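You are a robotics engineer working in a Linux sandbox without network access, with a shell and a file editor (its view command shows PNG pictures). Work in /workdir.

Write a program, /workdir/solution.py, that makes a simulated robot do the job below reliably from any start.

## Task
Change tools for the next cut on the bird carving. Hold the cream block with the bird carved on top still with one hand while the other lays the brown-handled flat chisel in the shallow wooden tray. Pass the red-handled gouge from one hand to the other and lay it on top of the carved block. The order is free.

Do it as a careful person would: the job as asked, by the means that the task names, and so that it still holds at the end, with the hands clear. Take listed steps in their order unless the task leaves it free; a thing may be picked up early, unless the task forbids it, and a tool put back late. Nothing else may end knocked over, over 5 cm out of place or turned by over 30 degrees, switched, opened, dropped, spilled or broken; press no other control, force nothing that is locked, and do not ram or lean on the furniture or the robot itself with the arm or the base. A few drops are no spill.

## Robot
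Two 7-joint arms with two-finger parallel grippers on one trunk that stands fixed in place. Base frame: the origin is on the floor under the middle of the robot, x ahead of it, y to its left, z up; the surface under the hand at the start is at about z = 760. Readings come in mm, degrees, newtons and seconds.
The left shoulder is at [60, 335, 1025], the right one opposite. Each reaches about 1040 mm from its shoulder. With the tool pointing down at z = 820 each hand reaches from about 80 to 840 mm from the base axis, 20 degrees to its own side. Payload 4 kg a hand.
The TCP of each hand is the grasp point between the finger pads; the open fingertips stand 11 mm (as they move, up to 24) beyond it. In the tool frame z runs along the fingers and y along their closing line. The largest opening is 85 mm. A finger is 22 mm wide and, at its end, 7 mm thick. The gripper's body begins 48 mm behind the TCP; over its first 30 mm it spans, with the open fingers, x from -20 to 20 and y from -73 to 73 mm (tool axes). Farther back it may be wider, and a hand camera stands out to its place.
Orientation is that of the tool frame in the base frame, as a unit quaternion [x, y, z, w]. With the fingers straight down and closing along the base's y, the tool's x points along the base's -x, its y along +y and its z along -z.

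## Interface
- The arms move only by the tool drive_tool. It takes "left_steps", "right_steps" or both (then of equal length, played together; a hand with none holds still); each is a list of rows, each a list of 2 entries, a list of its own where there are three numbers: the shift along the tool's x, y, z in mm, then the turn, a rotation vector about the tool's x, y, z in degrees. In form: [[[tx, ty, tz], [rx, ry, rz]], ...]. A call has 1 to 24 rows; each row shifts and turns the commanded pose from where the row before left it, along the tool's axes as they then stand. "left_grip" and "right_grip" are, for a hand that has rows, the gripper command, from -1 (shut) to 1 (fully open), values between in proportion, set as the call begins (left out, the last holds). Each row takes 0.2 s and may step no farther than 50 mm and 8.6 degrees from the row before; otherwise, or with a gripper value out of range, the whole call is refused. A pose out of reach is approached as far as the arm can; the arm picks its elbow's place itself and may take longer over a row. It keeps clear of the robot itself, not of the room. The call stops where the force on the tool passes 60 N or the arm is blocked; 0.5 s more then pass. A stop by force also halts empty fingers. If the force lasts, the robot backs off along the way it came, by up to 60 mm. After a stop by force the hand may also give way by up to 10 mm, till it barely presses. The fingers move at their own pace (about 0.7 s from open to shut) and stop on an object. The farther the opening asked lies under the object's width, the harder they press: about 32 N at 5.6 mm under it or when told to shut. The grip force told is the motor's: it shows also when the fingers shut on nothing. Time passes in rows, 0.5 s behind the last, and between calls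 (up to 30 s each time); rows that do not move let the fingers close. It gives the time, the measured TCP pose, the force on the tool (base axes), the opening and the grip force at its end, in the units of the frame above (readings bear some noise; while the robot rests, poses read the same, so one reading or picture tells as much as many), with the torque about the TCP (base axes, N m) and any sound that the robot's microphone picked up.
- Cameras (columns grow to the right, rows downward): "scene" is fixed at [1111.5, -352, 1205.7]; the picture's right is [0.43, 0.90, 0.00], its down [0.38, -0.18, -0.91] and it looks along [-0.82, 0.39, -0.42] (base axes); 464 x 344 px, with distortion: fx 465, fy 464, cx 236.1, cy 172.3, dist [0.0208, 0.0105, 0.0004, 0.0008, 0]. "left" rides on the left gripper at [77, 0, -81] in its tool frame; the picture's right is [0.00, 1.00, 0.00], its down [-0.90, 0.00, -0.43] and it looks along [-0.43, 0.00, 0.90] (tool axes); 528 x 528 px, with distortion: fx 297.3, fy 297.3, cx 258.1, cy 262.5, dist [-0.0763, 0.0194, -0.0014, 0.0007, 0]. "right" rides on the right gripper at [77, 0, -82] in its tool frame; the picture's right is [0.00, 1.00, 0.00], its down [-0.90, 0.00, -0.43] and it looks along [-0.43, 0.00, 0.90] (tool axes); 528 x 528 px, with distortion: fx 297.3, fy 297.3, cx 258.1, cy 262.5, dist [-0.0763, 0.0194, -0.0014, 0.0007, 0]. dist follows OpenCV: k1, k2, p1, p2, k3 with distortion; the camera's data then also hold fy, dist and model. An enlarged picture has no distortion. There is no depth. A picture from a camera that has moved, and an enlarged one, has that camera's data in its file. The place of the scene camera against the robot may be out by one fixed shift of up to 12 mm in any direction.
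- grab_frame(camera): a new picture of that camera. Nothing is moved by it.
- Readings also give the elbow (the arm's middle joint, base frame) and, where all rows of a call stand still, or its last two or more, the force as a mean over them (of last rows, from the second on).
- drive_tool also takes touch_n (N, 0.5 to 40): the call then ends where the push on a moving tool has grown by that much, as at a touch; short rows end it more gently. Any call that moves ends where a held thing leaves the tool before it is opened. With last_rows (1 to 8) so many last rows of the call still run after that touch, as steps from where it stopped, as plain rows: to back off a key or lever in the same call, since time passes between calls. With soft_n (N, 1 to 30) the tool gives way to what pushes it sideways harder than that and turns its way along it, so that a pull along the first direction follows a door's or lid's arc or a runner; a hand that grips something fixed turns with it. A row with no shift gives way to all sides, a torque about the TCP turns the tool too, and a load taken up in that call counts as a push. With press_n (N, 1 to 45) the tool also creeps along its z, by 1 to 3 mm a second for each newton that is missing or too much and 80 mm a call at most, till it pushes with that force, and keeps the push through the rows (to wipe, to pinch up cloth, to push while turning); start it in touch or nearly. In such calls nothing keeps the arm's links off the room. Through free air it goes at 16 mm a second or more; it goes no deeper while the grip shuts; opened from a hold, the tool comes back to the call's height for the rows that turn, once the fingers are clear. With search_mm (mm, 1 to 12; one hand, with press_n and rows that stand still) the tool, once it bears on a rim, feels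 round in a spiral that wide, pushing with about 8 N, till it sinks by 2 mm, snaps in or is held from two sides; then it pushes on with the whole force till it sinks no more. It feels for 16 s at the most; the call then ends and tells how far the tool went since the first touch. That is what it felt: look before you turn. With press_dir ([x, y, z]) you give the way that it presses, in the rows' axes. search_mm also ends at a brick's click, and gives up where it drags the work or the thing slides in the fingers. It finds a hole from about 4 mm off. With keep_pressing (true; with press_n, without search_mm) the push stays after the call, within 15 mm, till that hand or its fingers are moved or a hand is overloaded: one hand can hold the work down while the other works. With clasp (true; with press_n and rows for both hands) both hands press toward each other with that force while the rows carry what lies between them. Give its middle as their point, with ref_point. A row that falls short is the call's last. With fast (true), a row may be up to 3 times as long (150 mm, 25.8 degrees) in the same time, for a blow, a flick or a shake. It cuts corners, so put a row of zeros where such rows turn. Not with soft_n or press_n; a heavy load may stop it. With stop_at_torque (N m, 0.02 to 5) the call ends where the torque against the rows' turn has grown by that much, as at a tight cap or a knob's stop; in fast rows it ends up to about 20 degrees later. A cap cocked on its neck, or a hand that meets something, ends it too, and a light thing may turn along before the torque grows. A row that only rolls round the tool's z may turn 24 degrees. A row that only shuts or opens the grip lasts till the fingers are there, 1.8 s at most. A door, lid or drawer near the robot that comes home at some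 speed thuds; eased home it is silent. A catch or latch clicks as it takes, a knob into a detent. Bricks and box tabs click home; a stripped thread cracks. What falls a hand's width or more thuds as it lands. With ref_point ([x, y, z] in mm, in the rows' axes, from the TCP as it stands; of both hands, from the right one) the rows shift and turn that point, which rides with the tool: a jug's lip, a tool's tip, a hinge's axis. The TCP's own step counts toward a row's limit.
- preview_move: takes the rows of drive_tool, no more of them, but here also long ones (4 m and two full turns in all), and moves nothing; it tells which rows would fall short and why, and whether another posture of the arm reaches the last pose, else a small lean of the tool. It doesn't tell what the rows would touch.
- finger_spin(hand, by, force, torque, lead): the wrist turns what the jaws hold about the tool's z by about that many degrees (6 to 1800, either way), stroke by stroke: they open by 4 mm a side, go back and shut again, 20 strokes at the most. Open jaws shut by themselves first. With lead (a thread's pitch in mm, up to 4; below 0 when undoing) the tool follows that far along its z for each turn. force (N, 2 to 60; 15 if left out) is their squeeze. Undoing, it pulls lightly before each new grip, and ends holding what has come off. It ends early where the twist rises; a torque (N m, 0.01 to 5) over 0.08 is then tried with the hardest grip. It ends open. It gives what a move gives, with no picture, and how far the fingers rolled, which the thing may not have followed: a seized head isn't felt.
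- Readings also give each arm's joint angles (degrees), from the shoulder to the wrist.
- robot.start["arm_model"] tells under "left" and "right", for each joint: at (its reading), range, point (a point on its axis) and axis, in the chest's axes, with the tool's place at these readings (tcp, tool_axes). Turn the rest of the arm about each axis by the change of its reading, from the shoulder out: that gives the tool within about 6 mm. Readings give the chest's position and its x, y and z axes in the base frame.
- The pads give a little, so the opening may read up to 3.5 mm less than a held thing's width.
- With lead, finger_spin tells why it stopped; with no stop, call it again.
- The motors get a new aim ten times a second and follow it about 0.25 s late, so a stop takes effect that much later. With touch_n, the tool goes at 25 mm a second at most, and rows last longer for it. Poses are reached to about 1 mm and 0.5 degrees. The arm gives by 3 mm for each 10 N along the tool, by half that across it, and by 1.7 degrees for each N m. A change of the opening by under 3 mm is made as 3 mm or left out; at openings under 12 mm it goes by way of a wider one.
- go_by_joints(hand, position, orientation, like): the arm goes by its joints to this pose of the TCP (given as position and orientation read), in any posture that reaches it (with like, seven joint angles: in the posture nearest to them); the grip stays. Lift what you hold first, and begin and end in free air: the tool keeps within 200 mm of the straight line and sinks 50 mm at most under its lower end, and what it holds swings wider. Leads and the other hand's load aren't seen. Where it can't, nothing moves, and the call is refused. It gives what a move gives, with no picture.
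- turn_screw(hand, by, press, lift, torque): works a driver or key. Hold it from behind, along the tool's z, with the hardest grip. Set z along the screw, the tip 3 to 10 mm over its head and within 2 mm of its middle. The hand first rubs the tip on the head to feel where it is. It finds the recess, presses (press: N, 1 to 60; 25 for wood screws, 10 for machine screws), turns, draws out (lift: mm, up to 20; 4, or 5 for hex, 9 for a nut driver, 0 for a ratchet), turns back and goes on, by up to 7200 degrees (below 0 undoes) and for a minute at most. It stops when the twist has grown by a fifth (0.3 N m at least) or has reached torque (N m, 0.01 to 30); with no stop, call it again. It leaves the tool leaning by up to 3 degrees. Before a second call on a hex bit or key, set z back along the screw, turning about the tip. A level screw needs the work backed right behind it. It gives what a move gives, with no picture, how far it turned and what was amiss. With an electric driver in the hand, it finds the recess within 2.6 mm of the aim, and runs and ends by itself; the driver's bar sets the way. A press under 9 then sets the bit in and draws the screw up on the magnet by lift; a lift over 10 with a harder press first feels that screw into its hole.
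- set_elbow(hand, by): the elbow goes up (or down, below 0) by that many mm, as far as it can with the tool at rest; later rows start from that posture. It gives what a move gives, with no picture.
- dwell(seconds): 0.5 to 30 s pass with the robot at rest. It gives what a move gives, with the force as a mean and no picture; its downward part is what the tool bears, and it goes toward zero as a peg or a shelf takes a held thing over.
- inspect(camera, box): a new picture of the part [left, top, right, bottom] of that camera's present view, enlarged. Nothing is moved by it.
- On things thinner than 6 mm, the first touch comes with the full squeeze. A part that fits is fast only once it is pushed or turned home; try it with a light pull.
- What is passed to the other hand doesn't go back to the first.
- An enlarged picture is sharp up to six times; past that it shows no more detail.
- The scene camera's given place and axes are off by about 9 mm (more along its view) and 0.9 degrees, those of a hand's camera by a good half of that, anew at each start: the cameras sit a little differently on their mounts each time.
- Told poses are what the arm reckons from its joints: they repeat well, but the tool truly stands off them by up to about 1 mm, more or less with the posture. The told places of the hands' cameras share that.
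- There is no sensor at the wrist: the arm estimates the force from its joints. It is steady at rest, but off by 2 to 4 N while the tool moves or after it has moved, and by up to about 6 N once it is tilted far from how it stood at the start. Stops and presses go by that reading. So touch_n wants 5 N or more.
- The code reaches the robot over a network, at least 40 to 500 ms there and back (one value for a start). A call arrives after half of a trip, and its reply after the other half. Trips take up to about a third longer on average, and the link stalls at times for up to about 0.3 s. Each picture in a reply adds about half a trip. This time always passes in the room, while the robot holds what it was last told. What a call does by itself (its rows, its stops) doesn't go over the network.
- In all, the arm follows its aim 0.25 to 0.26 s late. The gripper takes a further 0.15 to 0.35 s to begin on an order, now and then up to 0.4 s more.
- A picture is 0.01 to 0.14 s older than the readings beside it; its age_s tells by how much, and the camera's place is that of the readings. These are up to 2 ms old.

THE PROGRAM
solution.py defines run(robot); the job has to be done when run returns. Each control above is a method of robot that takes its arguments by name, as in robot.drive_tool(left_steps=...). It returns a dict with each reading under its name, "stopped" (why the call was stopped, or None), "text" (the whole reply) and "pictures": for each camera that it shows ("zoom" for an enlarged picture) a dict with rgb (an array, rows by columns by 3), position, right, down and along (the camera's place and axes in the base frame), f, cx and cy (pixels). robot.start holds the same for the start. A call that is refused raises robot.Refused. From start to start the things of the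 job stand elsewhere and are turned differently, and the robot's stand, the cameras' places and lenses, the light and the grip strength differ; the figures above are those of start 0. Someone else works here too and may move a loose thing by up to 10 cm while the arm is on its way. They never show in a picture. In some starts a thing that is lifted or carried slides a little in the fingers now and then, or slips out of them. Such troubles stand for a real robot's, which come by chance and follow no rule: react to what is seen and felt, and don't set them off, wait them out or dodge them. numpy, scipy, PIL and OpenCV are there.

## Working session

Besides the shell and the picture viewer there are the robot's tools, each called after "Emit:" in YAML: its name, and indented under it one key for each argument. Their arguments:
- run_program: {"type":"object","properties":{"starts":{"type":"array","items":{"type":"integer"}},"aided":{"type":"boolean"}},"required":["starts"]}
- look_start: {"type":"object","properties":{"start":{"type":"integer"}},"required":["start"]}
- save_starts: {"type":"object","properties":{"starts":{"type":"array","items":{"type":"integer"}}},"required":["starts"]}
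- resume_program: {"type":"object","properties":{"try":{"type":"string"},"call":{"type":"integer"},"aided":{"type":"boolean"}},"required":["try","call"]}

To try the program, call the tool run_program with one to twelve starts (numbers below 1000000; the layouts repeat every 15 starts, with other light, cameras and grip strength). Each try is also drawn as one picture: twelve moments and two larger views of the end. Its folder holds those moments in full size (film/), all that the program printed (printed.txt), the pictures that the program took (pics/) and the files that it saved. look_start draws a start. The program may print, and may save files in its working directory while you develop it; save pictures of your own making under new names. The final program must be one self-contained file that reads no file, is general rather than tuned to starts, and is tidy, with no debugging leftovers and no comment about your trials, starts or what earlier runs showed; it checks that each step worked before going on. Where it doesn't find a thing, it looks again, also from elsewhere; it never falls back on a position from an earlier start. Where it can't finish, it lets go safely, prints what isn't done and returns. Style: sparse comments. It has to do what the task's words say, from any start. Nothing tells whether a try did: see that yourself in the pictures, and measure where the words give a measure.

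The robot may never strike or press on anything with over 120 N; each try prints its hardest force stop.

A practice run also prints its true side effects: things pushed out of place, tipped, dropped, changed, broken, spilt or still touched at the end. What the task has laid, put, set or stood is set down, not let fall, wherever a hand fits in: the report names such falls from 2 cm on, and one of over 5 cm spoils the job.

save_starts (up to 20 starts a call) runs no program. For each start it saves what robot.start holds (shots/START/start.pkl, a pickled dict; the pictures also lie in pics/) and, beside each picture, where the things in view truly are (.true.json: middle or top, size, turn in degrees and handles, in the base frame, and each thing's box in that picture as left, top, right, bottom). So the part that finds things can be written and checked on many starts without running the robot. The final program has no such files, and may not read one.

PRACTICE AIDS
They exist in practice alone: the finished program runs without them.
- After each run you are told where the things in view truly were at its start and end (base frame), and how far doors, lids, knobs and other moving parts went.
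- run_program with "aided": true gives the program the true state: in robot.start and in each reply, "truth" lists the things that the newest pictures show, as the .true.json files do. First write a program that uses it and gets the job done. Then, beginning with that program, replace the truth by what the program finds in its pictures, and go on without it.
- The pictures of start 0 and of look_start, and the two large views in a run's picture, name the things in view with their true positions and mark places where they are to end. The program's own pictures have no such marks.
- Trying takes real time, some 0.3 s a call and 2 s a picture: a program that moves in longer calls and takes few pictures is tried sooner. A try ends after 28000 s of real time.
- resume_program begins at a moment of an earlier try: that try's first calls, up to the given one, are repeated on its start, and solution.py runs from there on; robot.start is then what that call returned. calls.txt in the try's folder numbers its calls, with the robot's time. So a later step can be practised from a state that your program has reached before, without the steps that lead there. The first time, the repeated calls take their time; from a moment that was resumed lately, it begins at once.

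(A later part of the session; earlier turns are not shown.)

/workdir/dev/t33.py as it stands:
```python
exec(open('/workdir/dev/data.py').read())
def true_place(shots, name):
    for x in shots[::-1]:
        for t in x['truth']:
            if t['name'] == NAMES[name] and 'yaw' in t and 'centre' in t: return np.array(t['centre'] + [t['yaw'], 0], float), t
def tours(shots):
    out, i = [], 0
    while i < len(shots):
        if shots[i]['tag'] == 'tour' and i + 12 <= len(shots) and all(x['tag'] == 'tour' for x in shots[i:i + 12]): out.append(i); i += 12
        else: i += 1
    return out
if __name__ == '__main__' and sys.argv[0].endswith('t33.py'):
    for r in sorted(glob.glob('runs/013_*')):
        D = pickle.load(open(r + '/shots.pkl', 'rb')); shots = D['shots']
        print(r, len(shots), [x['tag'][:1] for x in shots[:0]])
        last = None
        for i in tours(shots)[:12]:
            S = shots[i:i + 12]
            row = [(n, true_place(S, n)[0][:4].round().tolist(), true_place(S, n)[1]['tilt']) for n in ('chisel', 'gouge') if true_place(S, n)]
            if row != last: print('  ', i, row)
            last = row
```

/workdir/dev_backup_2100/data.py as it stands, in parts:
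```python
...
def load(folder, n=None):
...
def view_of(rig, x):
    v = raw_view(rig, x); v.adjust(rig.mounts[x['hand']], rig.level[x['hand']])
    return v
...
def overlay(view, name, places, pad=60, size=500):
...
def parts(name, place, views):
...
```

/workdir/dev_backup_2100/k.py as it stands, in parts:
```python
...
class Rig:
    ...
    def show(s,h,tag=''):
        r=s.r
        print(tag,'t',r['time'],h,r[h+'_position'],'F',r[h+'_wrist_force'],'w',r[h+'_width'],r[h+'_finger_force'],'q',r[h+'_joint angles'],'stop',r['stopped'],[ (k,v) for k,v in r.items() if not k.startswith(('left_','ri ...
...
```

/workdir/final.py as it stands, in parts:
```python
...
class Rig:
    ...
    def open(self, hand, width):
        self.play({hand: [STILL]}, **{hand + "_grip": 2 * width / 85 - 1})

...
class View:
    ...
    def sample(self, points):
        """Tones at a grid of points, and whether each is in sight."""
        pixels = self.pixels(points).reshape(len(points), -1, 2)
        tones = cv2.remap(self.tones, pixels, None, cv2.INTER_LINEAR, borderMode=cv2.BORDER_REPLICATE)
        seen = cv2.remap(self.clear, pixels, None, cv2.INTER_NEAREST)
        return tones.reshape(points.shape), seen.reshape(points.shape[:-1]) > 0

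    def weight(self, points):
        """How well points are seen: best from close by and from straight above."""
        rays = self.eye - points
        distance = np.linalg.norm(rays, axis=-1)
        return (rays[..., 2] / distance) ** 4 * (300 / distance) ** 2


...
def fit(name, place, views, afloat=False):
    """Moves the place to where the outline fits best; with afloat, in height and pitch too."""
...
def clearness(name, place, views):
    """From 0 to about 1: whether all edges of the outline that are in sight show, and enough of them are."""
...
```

Emit:
run_program:
  starts: [45,46,47,48,49,50,51,52]
  aided: true

```text
start 45: the program ran to its end; ended at 449 s after 237 calls; force stops 0; side effects: none; picture: runs/016_start45/film.png
truly, at the start (base frame, mm): carved bird block middle [655.0, -143.0, 791.0], turned -179.0 degrees; flat chisel middle [659.0, 71.0, 771.0], turned -25.0 degrees; tool tray top [479.0, -210.0, 765.0], turned 9.0 degrees; narrow gouge middle [450.0, 86.0, 771.0], turned -88.0 degrees; wide gouge middle [486.0, -255.0, 776.0], turned 11.0 degrees; rubber carving mat middle [680.0, -285.0, 761.0], turned -87.0 degrees; art brush middle [625.0, -500.0, 765.0], turned -87.0 degrees; tool tray middle [479.0, -210.0, 771.0], turned 9.0 degrees; amplifier power switch middle [779.0, -439.0, 823.0], turned to -22.0 degrees (shut -22.0, open 22.0); source knob middle [782.0, -489.0, 822.0], turned to 0.0 degrees (shut 0.0, open 70.0); wood chip middle [740.0, 70.0, 761.0], turned -90.0 degrees; wood chip middle [730.0, 26.0, 761.0], turned -91.0 degrees; wood chip middle [747.0, 43.0, 761.0], turned -90.0 degrees; amplifier middle [800.0, -500.0, 787.0], turned -90.0 degrees; eraser middle [830.0, -330.0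, 766.0], turned -70.0 degrees; sanding block middle [665.0, 385.0, 775.0], turned -10.0 degrees
truly, at the end (base frame, mm): carved bird block middle [655.0, -144.0, 791.0], turned -178.0 degrees; flat chisel middle [478.0, -193.0, 776.0], turned 9.0 degrees; tool tray top [479.0, -210.0, 765.0], turned 9.0 degrees; narrow gouge middle [655.0, -146.0, 832.0], turned 2.0 degrees; wide gouge middle [486.0, -255.0, 776.0], turned 11.0 degrees; tool tray middle [479.0, -210.0, 771.0], turned 9.0 degrees; sanding block middle [665.0, 385.0, 775.0], turned -10.0 degrees; art brush middle [625.0, -500.0, 765.0], turned -87.0 degrees; rubber carving mat middle [680.0, -285.0, 761.0], turned -87.0 degrees; amplifier power switch middle [779.0, -439.0, 823.0], turned to -22.0 degrees (shut -22.0, open 22.0); source knob middle [782.0, -489.0, 822.0], turned to 0.0 degrees (shut 0.0, open 70.0)
truly, parts that move: amplifier power switch turns from -22 (shut) to 22 (open) degrees: -22 at the start, -22 to -22 on the way, -22 at the end; source knob turns from 0 (shut) to 70 (open) degrees: 0 at the start, 0 to 0 on the way, 0 at the end; control key slides from 0 (shut) to 3 (open) mm: -0 at the start, -0 to -0 on the way, -0 at the end; function key slides from 0 (shut) to 3 (open) mm: -0 at the start, -0 to -0 on the way, -0 at the end; alt key slides from 0 (shut) to 3 (open) mm: -0 at the start, -0 to -0 on the way, -0 at the end; shift key slides from 0 (shut) to 3 (open) mm: -0 at the start, -0 to -0 on the way, -0 at the end; volume knob turns from 0 (shut) to 270 (open) degrees: 0 at the start, 0 to 0 on the way, 0 at the end
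With the chisel: forced drop 140 mm early.
With the gouge: the left hand did not get there: stopped in row 8 (left hand): the held thing left the tool; the commanded pose is now the measured one.
With the gouge: forced drop 76 mm early.

start 46: the program ran to its end; ended at 1217 s after 506 calls; force stops 0; side effects: none; picture: runs/016_start46/film.png
truly, at the start (base frame, mm): carved bird block middle [659.0, -128.0, 791.0], turned -124.0 degrees; flat chisel middle [559.0, 71.0, 771.0], turned -25.0 degrees; tool tray top [327.0, -93.0, 765.0], turned 74.0 degrees; narrow gouge middle [349.0, 336.0, 771.0], turned 43.0 degrees; sanding block middle [565.0, 385.0, 775.0], turned -10.0 degrees; rubber carving mat middle [580.0, -285.0, 761.0], turned -87.0 degrees; wood chip middle [640.0, 70.0, 761.0], turned -90.0 degrees; wide gouge middle [370.0, -105.0, 776.0], turned 76.0 degrees; wood chip middle [647.0, 43.0, 761.0], turned -90.0 degrees; wood chip middle [630.0, 26.0, 761.0], turned -91.0 degrees; tool tray middle [327.0, -93.0, 771.0], turned 74.0 degrees; eraser middle [730.0, -330.0, 766.0], turned -70.0 degrees; source knob middle [682.0, -489.0, 822.0], turned to 0.0 degrees (shut 0.0, open 70.0); control key middle [765.0, 362.0, 776.0], slid to -0.0 (shut 0.0, open 3.0); function key middle [777.0, 342.0, 776.0], slid to -0.0 (shut 0.0, open 3.0); alt key middle [790.0, 322.0, 776.0], slid to -0.0 (shut 0.0, open 3.0)
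truly, at the end (base frame, mm): carved bird block middle [661.0, -129.0, 791.0], turned -124.0 degrees; flat chisel middle [309.0, -88.0, 776.0], turned -106.0 degrees; tool tray top [327.0, -93.0, 765.0], turned 74.0 degrees; narrow gouge middle [661.0, -128.0, 832.0], turned 55.0 degrees; sanding block middle [565.0, 385.0, 775.0], turned -10.0 degrees; art brush middle [525.0, -500.0, 765.0], turned -87.0 degrees; rubber carving mat middle [580.0, -285.0, 761.0], turned -87.0 degrees; amplifier power switch middle [679.0, -439.0, 823.0], turned to -22.0 degrees (shut -22.0, open 22.0); source knob middle [682.0, -489.0, 822.0], turned to 0.0 degrees (shut 0.0, open 70.0); volume knob middle [685.0, -545.0, 822.0], turned to 0.0 degrees (shut 0.0, open 270.0); wide gouge middle [370.0, -105.0, 776.0], turned 76.0 degrees; amplifier middle [700.0, -500.0, 787.0], turned -90.0 degrees; tool tray middle [327.0, -93.0, 771.0], turned 74.0 degrees; speaker plug middle [727.0, -553.0, 826.0], turned -90.0 degrees; eraser middle [730.0, -330.0, 766.0], turned -70.0 degrees; control key middle [765.0, 362.0, 776.0], slid to -0.0 (shut 0.0, open 3.0)
truly, parts that move: source knob turns from 0 (shut) to 70 (open) degrees: 0 at the start, 0 to 0 on the way, 0 at the end; control key slides from 0 (shut) to 3 (open) mm: -0 at the start, -0 to -0 on the way, -0 at the end; function key slides from 0 (shut) to 3 (open) mm: -0 at the start, -0 to -0 on the way, -0 at the end; alt key slides from 0 (shut) to 3 (open) mm: -0 at the start, -0 to -0 on the way, -0 at the end; volume knob turns from 0 (shut) to 270 (open) degrees: 0 at the start, 0 to 0 on the way, 0 at the end; space bar slides from 0 (shut) to 3 (open) mm: -0 at the start, -0 to -0 on the way, -0 at the end; letter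 z key slides from 0 (shut) to 3 (open) mm: -0 at the start, -0 to -0 on the way, -0 at the end; letter x key slides from 0 (shut) to 3 (open) mm: -0 at the start, -0 to -0 on the way, -0 at the end
With the chisel: the chisel slipped out.
With the chisel: forced drop 128 mm early.
With the gouge: the gouge slipped out.
With the gouge: the right hand did not get there: stopped in row 4 (right hand): the held thing left the tool; the commanded pose is now the measured one.
With the gouge: forced drop 44 mm early.
With the gouge: the fingers had no room beside the gouge.
With the gouge: the fingers had no room beside the gouge.
With the gouge: the fingers had no room beside the gouge.
With the gouge: the fingers had no room beside the gouge.
With the gouge: the right hand did not get there: stopped in row 5 (right hand): the held thing left the tool; the commanded pose is now the measured one.
With the gouge: the fingers had no room beside the gouge.

start 47: the program ran to its end; ended at 888 s after 363 calls; force stops 0; side effects: flat chisel was let fall 3 cm into its place; picture: runs/016_start47/film.png
truly, at the start (base frame, mm): carved bird block middle [816.0, -87.0, 791.0], turned 152.0 degrees; flat chisel middle [659.0, 21.0, 771.0], turned -25.0 degrees; tool tray top [486.0, -200.0, 765.0], turned -104.0 degrees; narrow gouge middle [458.0, 124.0, 771.0], turned 134.0 degrees; wide gouge middle [442.0, -189.0, 776.0], turned -102.0 degrees; tool tray middle [486.0, -200.0, 771.0], turned -104.0 degrees; sanding block middle [665.0, 335.0, 775.0], turned -10.0 degrees; rubber carving mat middle [680.0, -335.0, 761.0], turned -87.0 degrees
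truly, at the end (base frame, mm): carved bird block middle [816.0, -87.0, 791.0], turned 152.0 degrees; flat chisel middle [491.0, -166.0, 782.0], turned -65.0 degrees; tool tray top [486.0, -200.0, 765.0], turned -104.0 degrees; narrow gouge middle [810.0, -100.0, 832.0], turned 84.0 degrees; wide gouge middle [442.0, -189.0, 776.0], turned -101.0 degrees; tool tray middle [486.0, -200.0, 771.0], turned -104.0 degrees; sanding block middle [665.0, 335.0, 775.0], turned -10.0 degrees; rubber carving mat middle [680.0, -335.0, 761.0], turned -87.0 degrees; art brush middle [625.0, -550.0, 765.0], turned -87.0 degrees; amplifier power switch middle [779.0, -489.0, 823.0], turned to -22.0 degrees (shut -22.0, open 22.0)
truly, parts that move: control key slides from 0 (shut) to 3 (open) mm: -0 at the start, -0 to -0 on the way, -0 at the end; function key slides from 0 (shut) to 3 (open) mm: -0 at the start, -0 to -0 on the way, -0 at the end; alt key slides from 0 (shut) to 3 (open) mm: -0 at the start, -0 to -0 on the way, -0 at the end; shift key slides from 0 (shut) to 3 (open) mm: -0 at the start, -0 to -0 on the way, -0 at the end; letter z key slides from 0 (shut) to 3 (open) mm: -0 at the start, -0 to -0 on the way, -0 at the end; letter x key slides from 0 (shut) to 3 (open) mm: -0 at the start, -0 to -0 on the way, -0 at the end; amplifier power switch turns from -22 (shut) to 22 (open) degrees: -22 at the start, -22 to -22 on the way, -22 at the end; space bar slides from 0 (shut) to 3 (open) mm: -0 at the start, -0 to -0 on the way, -0 at the end
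With the chisel: forced drop 59 mm early.
The chisel, the block and the tray are not all to be found.
With the gouge: the gouge has been moved.
With the gouge: forced drop 27 mm early.
With the gouge: the right hand does not reach the gouge.
With the gouge: the right hand does not reach the gouge.
With the gouge: the right hand does not reach the gouge.
With the gouge: the right hand does not reach the gouge.
With the gouge: the right hand does not reach the gouge.
With the gouge: the right hand does not reach the gouge.
With the gouge: the right hand does not reach the gouge.
With the gouge: the right hand does not reach the gouge.
Not done: the chisel has not been laid in the tray.
Not done: the gouge has not been passed and laid on the block.

start 48: the program ran to its end; ended at 1091 s after 551 calls; force stops 0; side effects: flat chisel was let fall 4 cm into its place; picture: runs/016_start48/film.png
truly, at the start (base frame, mm): carved bird block middle [597.0, 204.0, 791.0], turned -93.0 degrees; flat chisel middle [559.0, 71.0, 771.0], turned -25.0 degrees; tool tray top [330.0, 8.0, 765.0], turned 130.0 degrees; narrow gouge middle [413.0, 203.0, 771.0], turned -150.0 degrees; rubber carving mat middle [580.0, -285.0, 761.0], turned -87.0 degrees; wood chip middle [630.0, 26.0, 761.0], turned -91.0 degrees; wood chip middle [647.0, 43.0, 761.0], turned -90.0 degrees; wood chip middle [648.0, 52.0, 761.0], turned -90.0 degrees; wood chip middle [640.0, 70.0, 761.0], turned -90.0 degrees; wide gouge middle [365.0, 37.0, 776.0], turned 132.0 degrees; sanding block middle [565.0, 385.0, 775.0], turned -10.0 degrees; tool tray middle [330.0, 8.0, 771.0], turned 130.0 degrees; pencil middle [786.0, -221.0, 764.0], turned -87.0 degrees; eraser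 middle [730.0, -330.0, 766.0], turned -70.0 degrees; pencil middle [815.0, -220.0, 764.0], turned -92.0 degrees; amplifier power switch middle [679.0, -439.0, 823.0], turned to -22.0 degrees (shut -22.0, open 22.0)
truly, at the end (base frame, mm): carved bird block middle [597.0, 204.0, 791.0], turned -93.0 degrees; flat chisel middle [431.0, 44.0, 771.0], turned -47.0 degrees; narrow gouge middle [596.0, 203.0, 832.0], turned 42.0 degrees; sanding block middle [565.0, 385.0, 775.0], turned -10.0 degrees; art brush middle [525.0, -500.0, 765.0], turned -87.0 degrees; rubber carving mat middle [580.0, -285.0, 761.0], turned -87.0 degrees; amplifier power switch middle [679.0, -439.0, 823.0], turned to -22.0 degrees (shut -22.0, open 22.0); source knob middle [682.0, -489.0, 822.0], turned to 0.0 degrees (shut 0.0, open 70.0); volume knob middle [685.0, -545.0, 822.0], turned to 0.0 degrees (shut 0.0, open 270.0); amplifier middle [700.0, -500.0, 787.0], turned -90.0 degrees; speaker plug middle [727.0, -553.0, 826.0], turned -90.0 degrees; eraser middle [730.0, -330.0, 766.0], turned -70.0 degrees; wide gouge middle [365.0, 37.0, 776.0], turned 132.0 degrees
truly, parts that move: amplifier power switch turns from -22 (shut) to 22 (open) degrees: -22 at the start, -22 to -22 on the way, -22 at the end; control key slides from 0 (shut) to 3 (open) mm: -0 at the start, -0 to -0 on the way, -0 at the end; function key slides from 0 (shut) to 3 (open) mm: -0 at the start, -0 to -0 on the way, -0 at the end; shift key slides from 0 (shut) to 3 (open) mm: -0 at the start, -0 to -0 on the way, -0 at the end; alt key slides from 0 (shut) to 3 (open) mm: -0 at the start, -0 to -0 on the way, -0 at the end; space bar slides from 0 (shut) to 3 (open) mm: -0 at the start, -0 to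 -0 on the way, -0 at the end; letter z key slides from 0 (shut) to 3 (open) mm: -0 at the start, -0 to -0 on the way, -0 at the end; letter x key slides from 0 (shut) to 3 (open) mm: -0 at the start, -0 to -0 on the way, -0 at the end
With the chisel: forced drop 108 mm early.
With the chisel: the fingers landed on something before they were round the chisel.
With the chisel: the fingers landed on something before they were round the chisel.
With the chisel: the fingers landed on something before they were round the chisel.
With the chisel: the fingers landed on something before they were round the chisel.
With the chisel: the fingers landed on something before they were round the chisel.
With the chisel: the fingers landed on something before they were round the chisel.
With the chisel: the fingers landed on something before they were round the chisel.
With the chisel: the fingers landed on something before they were round the chisel.
With the chisel: the fingers landed on something before they were round the chisel.
With the gouge: forced drop 74 mm early.
Not done: the chisel has not been laid in the tray.

start 49: the program ran to its end; ended at 464 s after 233 calls; force stops 0; side effects: none; picture: runs/016_start49/film.png
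truly, at the start (base frame, mm): carved bird block middle [713.0, -145.0, 791.0], turned -176.0 degrees; flat chisel middle [559.0, 21.0, 771.0], turned -25.0 degrees; tool tray top [479.0, -136.0, 765.0], turned -88.0 degrees; narrow gouge middle [309.0, 269.0, 771.0], turned -126.0 degrees; wide gouge middle [434.0, -138.0, 776.0], turned -86.0 degrees; tool tray middle [479.0, -136.0, 771.0], turned -88.0 degrees; rubber carving mat middle [580.0, -335.0, 761.0], turned -87.0 degrees; sanding block middle [565.0, 335.0, 775.0], turned -10.0 degrees; wood chip middle [640.0, 20.0, 761.0], turned -90.0 degrees; wood chip middle [647.0, -7.0, 761.0], turned -90.0 degrees; amplifier power switch middle [679.0, -489.0, 823.0], turned to -22.0 degrees (shut -22.0, open 22.0); wood chip middle [630.0, -24.0, 761.0], turned -91.0 degrees; eraser middle [730.0, -380.0, 766.0], turned -70.0 degrees; control key middle [765.0, 312.0, 776.0], slid to -0.0 (shut 0.0, open 3.0); function key middle [777.0, 292.0, 776.0], slid to -0.0 (shut 0.0, open 3.0); alt key middle [790.0, 272.0, 776.0], slid to -0.0 (shut 0.0, open 3.0)
truly, at the end (base frame, mm): carved bird block middle [714.0, -145.0, 791.0], turned -176.0 degrees; flat chisel middle [498.0, -129.0, 776.0], turned -88.0 degrees; tool tray top [479.0, -136.0, 765.0], turned -88.0 degrees; narrow gouge middle [717.0, -146.0, 832.0], turned -178.0 degrees; sanding block middle [565.0, 335.0, 775.0], turned -10.0 degrees; rubber carving mat middle [580.0, -335.0, 761.0], turned -87.0 degrees; wide gouge middle [434.0, -138.0, 776.0], turned -86.0 degrees; art brush middle [525.0, -550.0, 765.0], turned -87.0 degrees; amplifier power switch middle [679.0, -489.0, 823.0], turned to -22.0 degrees (shut -22.0, open 22.0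); tool tray middle [479.0, -136.0, 771.0], turned -88.0 degrees; source knob middle [682.0, -539.0, 822.0], turned to 0.0 degrees (shut 0.0, open 70.0); volume knob middle [685.0, -595.0, 822.0], turned to 0.0 degrees (shut 0.0, open 270.0); eraser middle [730.0, -380.0, 766.0], turned -70.0 degrees; amplifier middle [700.0, -550.0, 787.0], turned -90.0 degrees; control key middle [765.0, 312.0, 776.0], slid to -0.0 (shut 0.0, open 3.0); speaker plug middle [727.0, -603.0, 826.0], turned -90.0 degrees
truly, parts that move: amplifier power switch turns from -22 (shut) to 22 (open) degrees: -22 at the start, -22 to -22 on the way, -22 at the end; control key slides from 0 (shut) to 3 (open) mm: -0 at the start, -0 to -0 on the way, -0 at the end; function key slides from 0 (shut) to 3 (open) mm: -0 at the start, -0 to -0 on the way, -0 at the end; alt key slides from 0 (shut) to 3 (open) mm: -0 at the start, -0 to -0 on the way, -0 at the end; source knob turns from 0 (shut) to 70 (open) degrees: 0 at the start, 0 to 0 on the way, 0 at the end; volume knob turns from 0 (shut) to 270 (open) degrees: 0 at the start, 0 to 0 on the way, 0 at the end; shift key slides from 0 (shut) to 3 (open) mm: -0 at the start, -0 to -0 on the way, -0 at the end; letter z key slides from 0 (shut) to 3 (open) mm: -0 at the start, -0 to -0 on the way, -0 at the end
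With the chisel: forced drop 147 mm early.
With the gouge: the left hand did not get there: stopped in row 3 (left hand): the held thing left the tool; the commanded pose is now the measured one.
With the gouge: forced drop 48 mm early.

start 50: the program ran to its end; ended at 385 s after 201 calls; force stops 0; side effects: none; picture: runs/016_start50/film.png
truly, at the start (base frame, mm): carved bird block middle [620.0, 154.0, 791.0], turned 86.0 degrees; flat chisel middle [559.0, 21.0, 771.0], turned -25.0 degrees; tool tray top [331.0, -309.0, 765.0], turned 12.0 degrees; narrow gouge middle [445.0, 192.0, 771.0], turned 148.0 degrees; sanding block middle [565.0, 335.0, 775.0], turned -10.0 degrees; rubber carving mat middle [580.0, -335.0, 761.0], turned -87.0 degrees; wide gouge middle [341.0, -353.0, 776.0], turned 14.0 degrees; tool tray middle [331.0, -309.0, 771.0], turned 12.0 degrees; wood chip middle [630.0, -24.0, 761.0], turned -91.0 degrees; wood chip middle [640.0, 20.0, 761.0], turned -90.0 degrees; eraser middle [730.0, -380.0, 766.0], turned -70.0 degrees; pencil middle [786.0, -270.0, 764.0], turned -87.0 degrees; amplifier power switch middle [679.0, -489.0, 823.0], turned to -22.0 degrees (shut -22.0, open 22.0); control key middle [765.0, 312.0, 776.0], slid to -0.0 (shut 0.0, open 3.0); function key middle [777.0, 292.0, 776.0], slid to -0.0 (shut 0.0, open 3.0); pencil middle [815.0, -270.0, 764.0], turned -92.0 degrees
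truly, at the end (base frame, mm): carved bird block middle [620.0, 154.0, 791.0], turned 86.0 degrees; flat chisel middle [327.0, -293.0, 776.0], turned -168.0 degrees; tool tray top [331.0, -309.0, 765.0], turned 12.0 degrees; narrow gouge middle [622.0, 154.0, 832.0], turned 40.0 degrees; wide gouge middle [341.0, -353.0, 776.0], turned 14.0 degrees; tool tray middle [331.0, -309.0, 771.0], turned 12.0 degrees; sanding block middle [565.0, 335.0, 775.0], turned -10.0 degrees; rubber carving mat middle [580.0, -335.0, 761.0], turned -87.0 degrees; amplifier power switch middle [679.0, -489.0, 823.0], turned to -22.0 degrees (shut -22.0, open 22.0); art brush middle [525.0, -550.0, 765.0], turned -87.0 degrees; source knob middle [682.0, -539.0, 822.0], turned to 0.0 degrees (shut 0.0, open 70.0); eraser middle [730.0, -380.0, 766.0], turned -70.0 degrees; amplifier middle [700.0, -550.0, 787.0], turned -90.0 degrees; control key middle [765.0, 312.0, 776.0], slid to -0.0 (shut 0.0, open 3.0); speaker plug middle [727.0, -602.0, 826.0], turned -90.0 degrees; plain basswood block middle [760.0, 525.0, 791.0], turned -82.0 degrees
truly, parts that move: amplifier power switch turns from -22 (shut) to 22 (open) degrees: -22 at the start, -22 to -22 on the way, -22 at the end; control key slides from 0 (shut) to 3 (open) mm: -0 at the start, -0 to -0 on the way, -0 at the end; function key slides from 0 (shut) to 3 (open) mm: -0 at the start, -0 to -0 on the way, -0 at the end; source knob turns from 0 (shut) to 70 (open) degrees: 0 at the start, 0 to 0 on the way, 0 at the end; alt key slides from 0 (shut) to 3 (open) mm: -0 at the start, -0 to -0 on the way, -0 at the end; shift key slides from 0 (shut) to 3 (open) mm: -0 at the start, -0 to -0 on the way, -0 at the end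; letter z key slides from 0 (shut) to 3 (open) mm: -0 at the start, -0 to -0 on the way, -0 at the end; letter x key slides from 0 (shut) to 3 (open) mm: -0 at the start, -0 to -0 on the way, -0 at the end
With the chisel: forced drop 67 mm early.
With the gouge: forced drop 26 mm early.

start 51: the program ran to its end; ended at 482 s after 202 calls; force stops 0; side effects: none; picture: runs/016_start51/film.png
truly, at the start (base frame, mm): carved bird block middle [549.0, -243.0, 791.0], turned -63.0 degrees; flat chisel middle [559.0, -29.0, 771.0], turned -25.0 degrees; tool tray top [381.0, -150.0, 765.0], turned -100.0 degrees; narrow gouge middle [336.0, 201.0, 771.0], turned 30.0 degrees; rubber carving mat middle [580.0, -385.0, 761.0], turned -87.0 degrees; amplifier power switch middle [679.0, -539.0, 823.0], turned to -22.0 degrees (shut -22.0, open 22.0); eraser middle [730.0, -430.0, 766.0], turned -70.0 degrees; tool tray middle [381.0, -150.0, 771.0], turned -100.0 degrees; sanding block middle [565.0, 285.0, 775.0], turned -10.0 degrees; pencil middle [786.0, -321.0, 764.0], turned -87.0 degrees; wide gouge middle [336.0, -142.0, 776.0], turned -98.0 degrees; source knob middle [682.0, -589.0, 822.0], turned to 0.0 degrees (shut 0.0, open 70.0); wood chip middle [630.0, -74.0, 761.0], turned -91.0 degrees; pencil middle [815.0, -320.0, 764.0], turned -92.0 degrees; wood chip middle [647.0, -57.0, 761.0], turned -90.0 degrees; art brush middle [525.0, -600.0, 765.0], turned -87.0 degrees
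truly, at the end (base frame, mm): carved bird block middle [549.0, -243.0, 791.0], turned -63.0 degrees; flat chisel middle [399.0, -153.0, 776.0], turned -100.0 degrees; tool tray top [381.0, -150.0, 765.0], turned -100.0 degrees; narrow gouge middle [549.0, -242.0, 832.0], turned -63.0 degrees; sanding block middle [565.0, 285.0, 775.0], turned -10.0 degrees; rubber carving mat middle [580.0, -385.0, 761.0], turned -87.0 degrees; tool tray middle [381.0, -150.0, 771.0], turned -100.0 degrees; wide gouge middle [336.0, -142.0, 776.0], turned -98.0 degrees; amplifier power switch middle [679.0, -539.0, 823.0], turned to -22.0 degrees (shut -22.0, open 22.0); art brush middle [525.0, -600.0, 765.0], turned -87.0 degrees; source knob middle [682.0, -589.0, 822.0], turned to 0.0 degrees (shut 0.0, open 70.0); eraser middle [730.0, -430.0, 766.0], turned -70.0 degrees; plain basswood block middle [760.0, 475.0, 791.0], turned -82.0 degrees; leather strop middle [590.0, 644.0, 767.0], turned 6.0 degrees; volume knob middle [685.0, -645.0, 822.0], turned to 0.0 degrees (shut 0.0, open 270.0); amplifier middle [700.0, -600.0, 787.0], turned -90.0 degrees
truly, parts that move: amplifier power switch turns from -22 (shut) to 22 (open) degrees: -22 at the start, -22 to -22 on the way, -22 at the end; source knob turns from 0 (shut) to 70 (open) degrees: 0 at the start, 0 to 0 on the way, 0 at the end; volume knob turns from 0 (shut) to 270 (open) degrees: 0 at the start, 0 to 0 on the way, 0 at the end; control key slides from 0 (shut) to 3 (open) mm: -0 at the start, -0 to -0 on the way, -0 at the end; function key slides from 0 (shut) to 3 (open) mm: -0 at the start, -0 to -0 on the way, -0 at the end; alt key slides from 0 (shut) to 3 (open) mm: -0 at the start, -0 to -0 on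 the way, -0 at the end; shift key slides from 0 (shut) to 3 (open) mm: -0 at the start, -0 to -0 on the way, -0 at the end; letter z key slides from 0 (shut) to 3 (open) mm: -0 at the start, -0 to -0 on the way, -0 at the end
With the chisel: forced drop 135 mm early.
With the gouge: forced drop 120 mm early.

start 52: the program ran to its end; ended at 1287 s after 494 calls; force stops 0; side effects: none; picture: runs/016_start52/film.png
truly, at the start (base frame, mm): carved bird block middle [740.0, -157.0, 791.0], turned -129.0 degrees; flat chisel middle [609.0, 21.0, 771.0], turned -25.0 degrees; tool tray top [424.0, -311.0, 765.0], turned 158.0 degrees; narrow gouge middle [333.0, 117.0, 771.0], turned 113.0 degrees; wood chip middle [690.0, 20.0, 761.0], turned -90.0 degrees; wide gouge middle [441.0, -269.0, 776.0], turned 160.0 degrees; tool tray middle [424.0, -311.0, 771.0], turned 158.0 degrees; sanding block middle [615.0, 335.0, 775.0], turned -10.0 degrees; rubber carving mat middle [630.0, -335.0, 761.0], turned -87.0 degrees; wood chip middle [865.0, 10.0, 761.0], turned -90.0 degrees; art brush middle [575.0, -550.0, 765.0], turned -87.0 degrees; space bar middle [879.0, 211.0, 776.0], slid to -0.0 (shut 0.0, open 3.0)
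truly, at the end (base frame, mm): carved bird block middle [740.0, -157.0, 791.0], turned -129.0 degrees; flat chisel middle [417.0, -327.0, 776.0], turned -22.0 degrees; tool tray top [423.0, -312.0, 765.0], turned 158.0 degrees; narrow gouge middle [738.0, -159.0, 832.0], turned 50.0 degrees; tool tray middle [423.0, -312.0, 771.0], turned 158.0 degrees; wide gouge middle [440.0, -270.0, 776.0], turned 160.0 degrees; sanding block middle [615.0, 335.0, 775.0], turned -10.0 degrees; rubber carving mat middle [630.0, -335.0, 761.0], turned -87.0 degrees; art brush middle [575.0, -550.0, 765.0], turned -87.0 degrees; amplifier power switch middle [729.0, -489.0, 823.0], turned to -22.0 degrees (shut -22.0, open 22.0); source knob middle [732.0, -539.0, 822.0], turned to 0.0 degrees (shut 0.0, open 70.0); volume knob middle [735.0, -595.0, 822.0], turned to 0.0 degrees (shut 0.0, open 270.0)
truly, parts that move: space bar slides from 0 (shut) to 3 (open) mm: -0 at the start, -0 to -0 on the way, -0 at the end; volume knob turns from 0 (shut) to 270 (open) degrees: 0 at the start, 0 to 0 on the way, 0 at the end; control key slides from 0 (shut) to 3 (open) mm: -0 at the start, -0 to -0 on the way, -0 at the end; function key slides from 0 (shut) to 3 (open) mm: -0 at the start, -0 to -0 on the way, -0 at the end; alt key slides from 0 (shut) to 3 (open) mm: -0 at the start, -0 to -0 on the way, -0 at the end; shift key slides from 0 (shut) to 3 (open) mm: -0 at the start, -0 to -0 on the way, -0 at the end; letter z key slides from 0 (shut) to 3 (open) mm: -0 at the start, -0 to -0 on the way, -0 at the end; letter x key slides from 0 (shut) to 3 (open) mm: -0 at the start, -0 to -0 on the way, -0 at the end
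With the chisel: forced drop 103 mm early.
With the chisel: the fingers had no room beside the chisel.
With the chisel: the fingers had no room beside the chisel.
With the gouge: forced drop 87 mm early.
With the gouge: the fingers had no room beside the gouge.
With the gouge: the fingers had no room beside the gouge.
With the gouge: the fingers had no room beside the gouge.
With the gouge: the fingers had no room beside the gouge.
With the gouge: the fingers had no room beside the gouge.
With the gouge: the fingers had no room beside the gouge.
With the gouge: the fingers had no room beside the gouge.
```

```bash
cd /workdir; grep 'search chisel' runs/016_start47/log.txt | head -5 | cut -c1-150; grep 'search gouge' runs/016_start47/log.txt | tail -2 | cut -c1-150; echo; grep 'search chisel\|feel.*width [2-4][0-9]\|plan_ch\|check chisel' runs/016_start48/log.txt | sed -n '6,18p' | cut -c1-150; cat > dev/t39.py <<'E'
exec(open('/workdir/dev/t33.py').read())
ims = []
for r, k in (('runs/016_start47', 1), ('runs/016_start48', 1)):
    rig, shots = load(r); n0 = tours(shots)[k]; S = shots[n0:n0 + 12]; views = [view_of(rig, x) for x in S]
    p, t = true_place(S, 'chisel')
    p = max([np.r_[p[:4], pitch] for pitch in range(-45, 46, 2)], key=lambda o: clearness('chisel', o, views))
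    f = fit('chisel', p, views, True)
    print(r, n0, p, f, t['tilt'], parts('chisel', f, views))
    best = sorted(views, key=lambda v: -v.weight(p[:3]) * v.sample(p[None, None, :3])[1].mean())[:3]
    ims += [overlay(v, 'chisel', [f], size=330, pad=40) for v in best]
show('a.png', ims, 3)
E
python dev/t39.py
```

```text
search chisel q 0.73 [657.3  21.2 770.5 335.6   0. ] err [-1.6 -0.5 -0.5  0.6  0. ] (9.2s)
search chisel q 0.46 [ 901.2 -215.4  761.7  -76.7   -0.1] err [218.2 350.9 -20.3 -11.7  -0.1] (41.8s)
search chisel q 0.45 [ 488.7 -163.6  775.5  -66.2    0. ] err [-3.1 -1.  -6.5 -1.2  0. ] (87.3s)
search chisel q 0.43 [ 874.9 -155.2  832.5  277.4    0. ] err [152.5 352.5  50.5 -17.6   0. ] (38.3s)
search chisel q 0.49 [ 490.4 -164.5  782.1  -65.    -9.9] err [-1.6  0.1  0.1  0.  -9.9] (87.0s)
search gouge q 0.82 [809.  -99.6 832.5  83.8   0. ] err [ 0.3  1.   0.5 -0.2  0. ] (0.4s)
search gouge q 0.83 [ 809.5 -100.1  832.5   84.2    0. ] err [-0.2  0.5  0.5  0.2  0. ] (0.4s)

search chisel q 0.72 [430.3  43.6 770.5 312.2   0. ] err [-0.2 -0.7 -0.5 -0.8  0. ] (10.1s)
plan_chisel holder left hold [598.  203.5 846.    0.    0. ] 1.13 grip [  9. 180.   0.  15.] 1.02 late False lift 830 (3.2s)
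check chisel q 0.70 [431.   42.2 770.5 312.2   0. ] err [ 1.3 -1.2 -0.5 -0.8  0. ] shot 30 (0.0s)
check chisel q 0.63 [430.3  43.  770.5 312.2   0. ] err [ 0.3 -1.2 -0.5 -0.8  0. ] shot 31 (1.3s)
feel right early 14.0 at [436.6  36.5 799.5 132.2  -0.2] aim [436.4  36.3 785.5 492.2   0. ] width 28.0 (0.0s)
search chisel q 0.72 [431.1  43.7 770.5 311.8   0. ] err [ 0.3 -0.2 -0.5 -1.2  0. ] (0.4s)
plan_chisel holder left hold [598.  203.5 846.    0.    0. ] 1.13 grip [  9. 180.   0.  15.] 1.02 late False lift 830 (3.4s)
check chisel q 0.70 [431.   42.2 770.5 311.8   0. ] err [ 1.3 -1.2 -0.5 -1.2  0. ] shot 46 (0.0s)
check chisel q 0.64 [430.3  43.  770.5 312.2   0. ] err [ 0.3 -1.2 -0.5 -0.8  0. ] shot 47 (1.3s)
feel right early 14.0 at [436.4  36.4 799.5 132.4   0. ] aim [436.4  36.3 785.5 492.2   0. ] width 26.8 (0.0s)
search chisel q 0.73 [431.4  43.3 770.5 312.2   0. ] err [ 0.8 -0.2 -0.5 -0.8  0. ] (0.4s)
plan_chisel holder left hold [598.  203.5 846.    0.    0. ] 1.13 grip [  9. 180.   0.  15.] 1.02 late False lift 830 (3.0s)
check chisel q 0.74 [430.3  43.  770.5 312.2   0. ] err [ 0.3 -1.2 -0.5 -0.8  0. ] shot 62 (0.0s)
runs/016_start47 16 [ 491. -166.  782.  -65.  -11.] [ 490.6 -164.   780.   -64.6   -9. ] 81 edges [0.51, 0.57, 0.75, 0.61, 0.81, 0.59, 0.55] sight [1.0, 1.0, 1.0, 1.0, 1.0, 1.0, 1.0] clearness 0.62 looks 0.58 like 1.00 handle [0.0, 0.08, 0.03] sd [0.04, 0.01, 0.01] steel [-0.22, 0.02, 0.0]
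runs/016_start48 16 [431.  44. 771. -47.  -1.] [431.3  42.9 772.  -47.8  -2. ] 45 edges [0.97, 0.81, 0.64, 0.68, 0.72, 0.79, 0.71] sight [1.0, 1.0, 1.0, 1.0, 1.0, 1.0, 1.0] clearness 0.75 looks 0.97 like 1.00 handle [0.05, 0.08, 0.02] sd [0.03, 0.01, 0.01] steel [-0.01, -0.17, -0.14]
```

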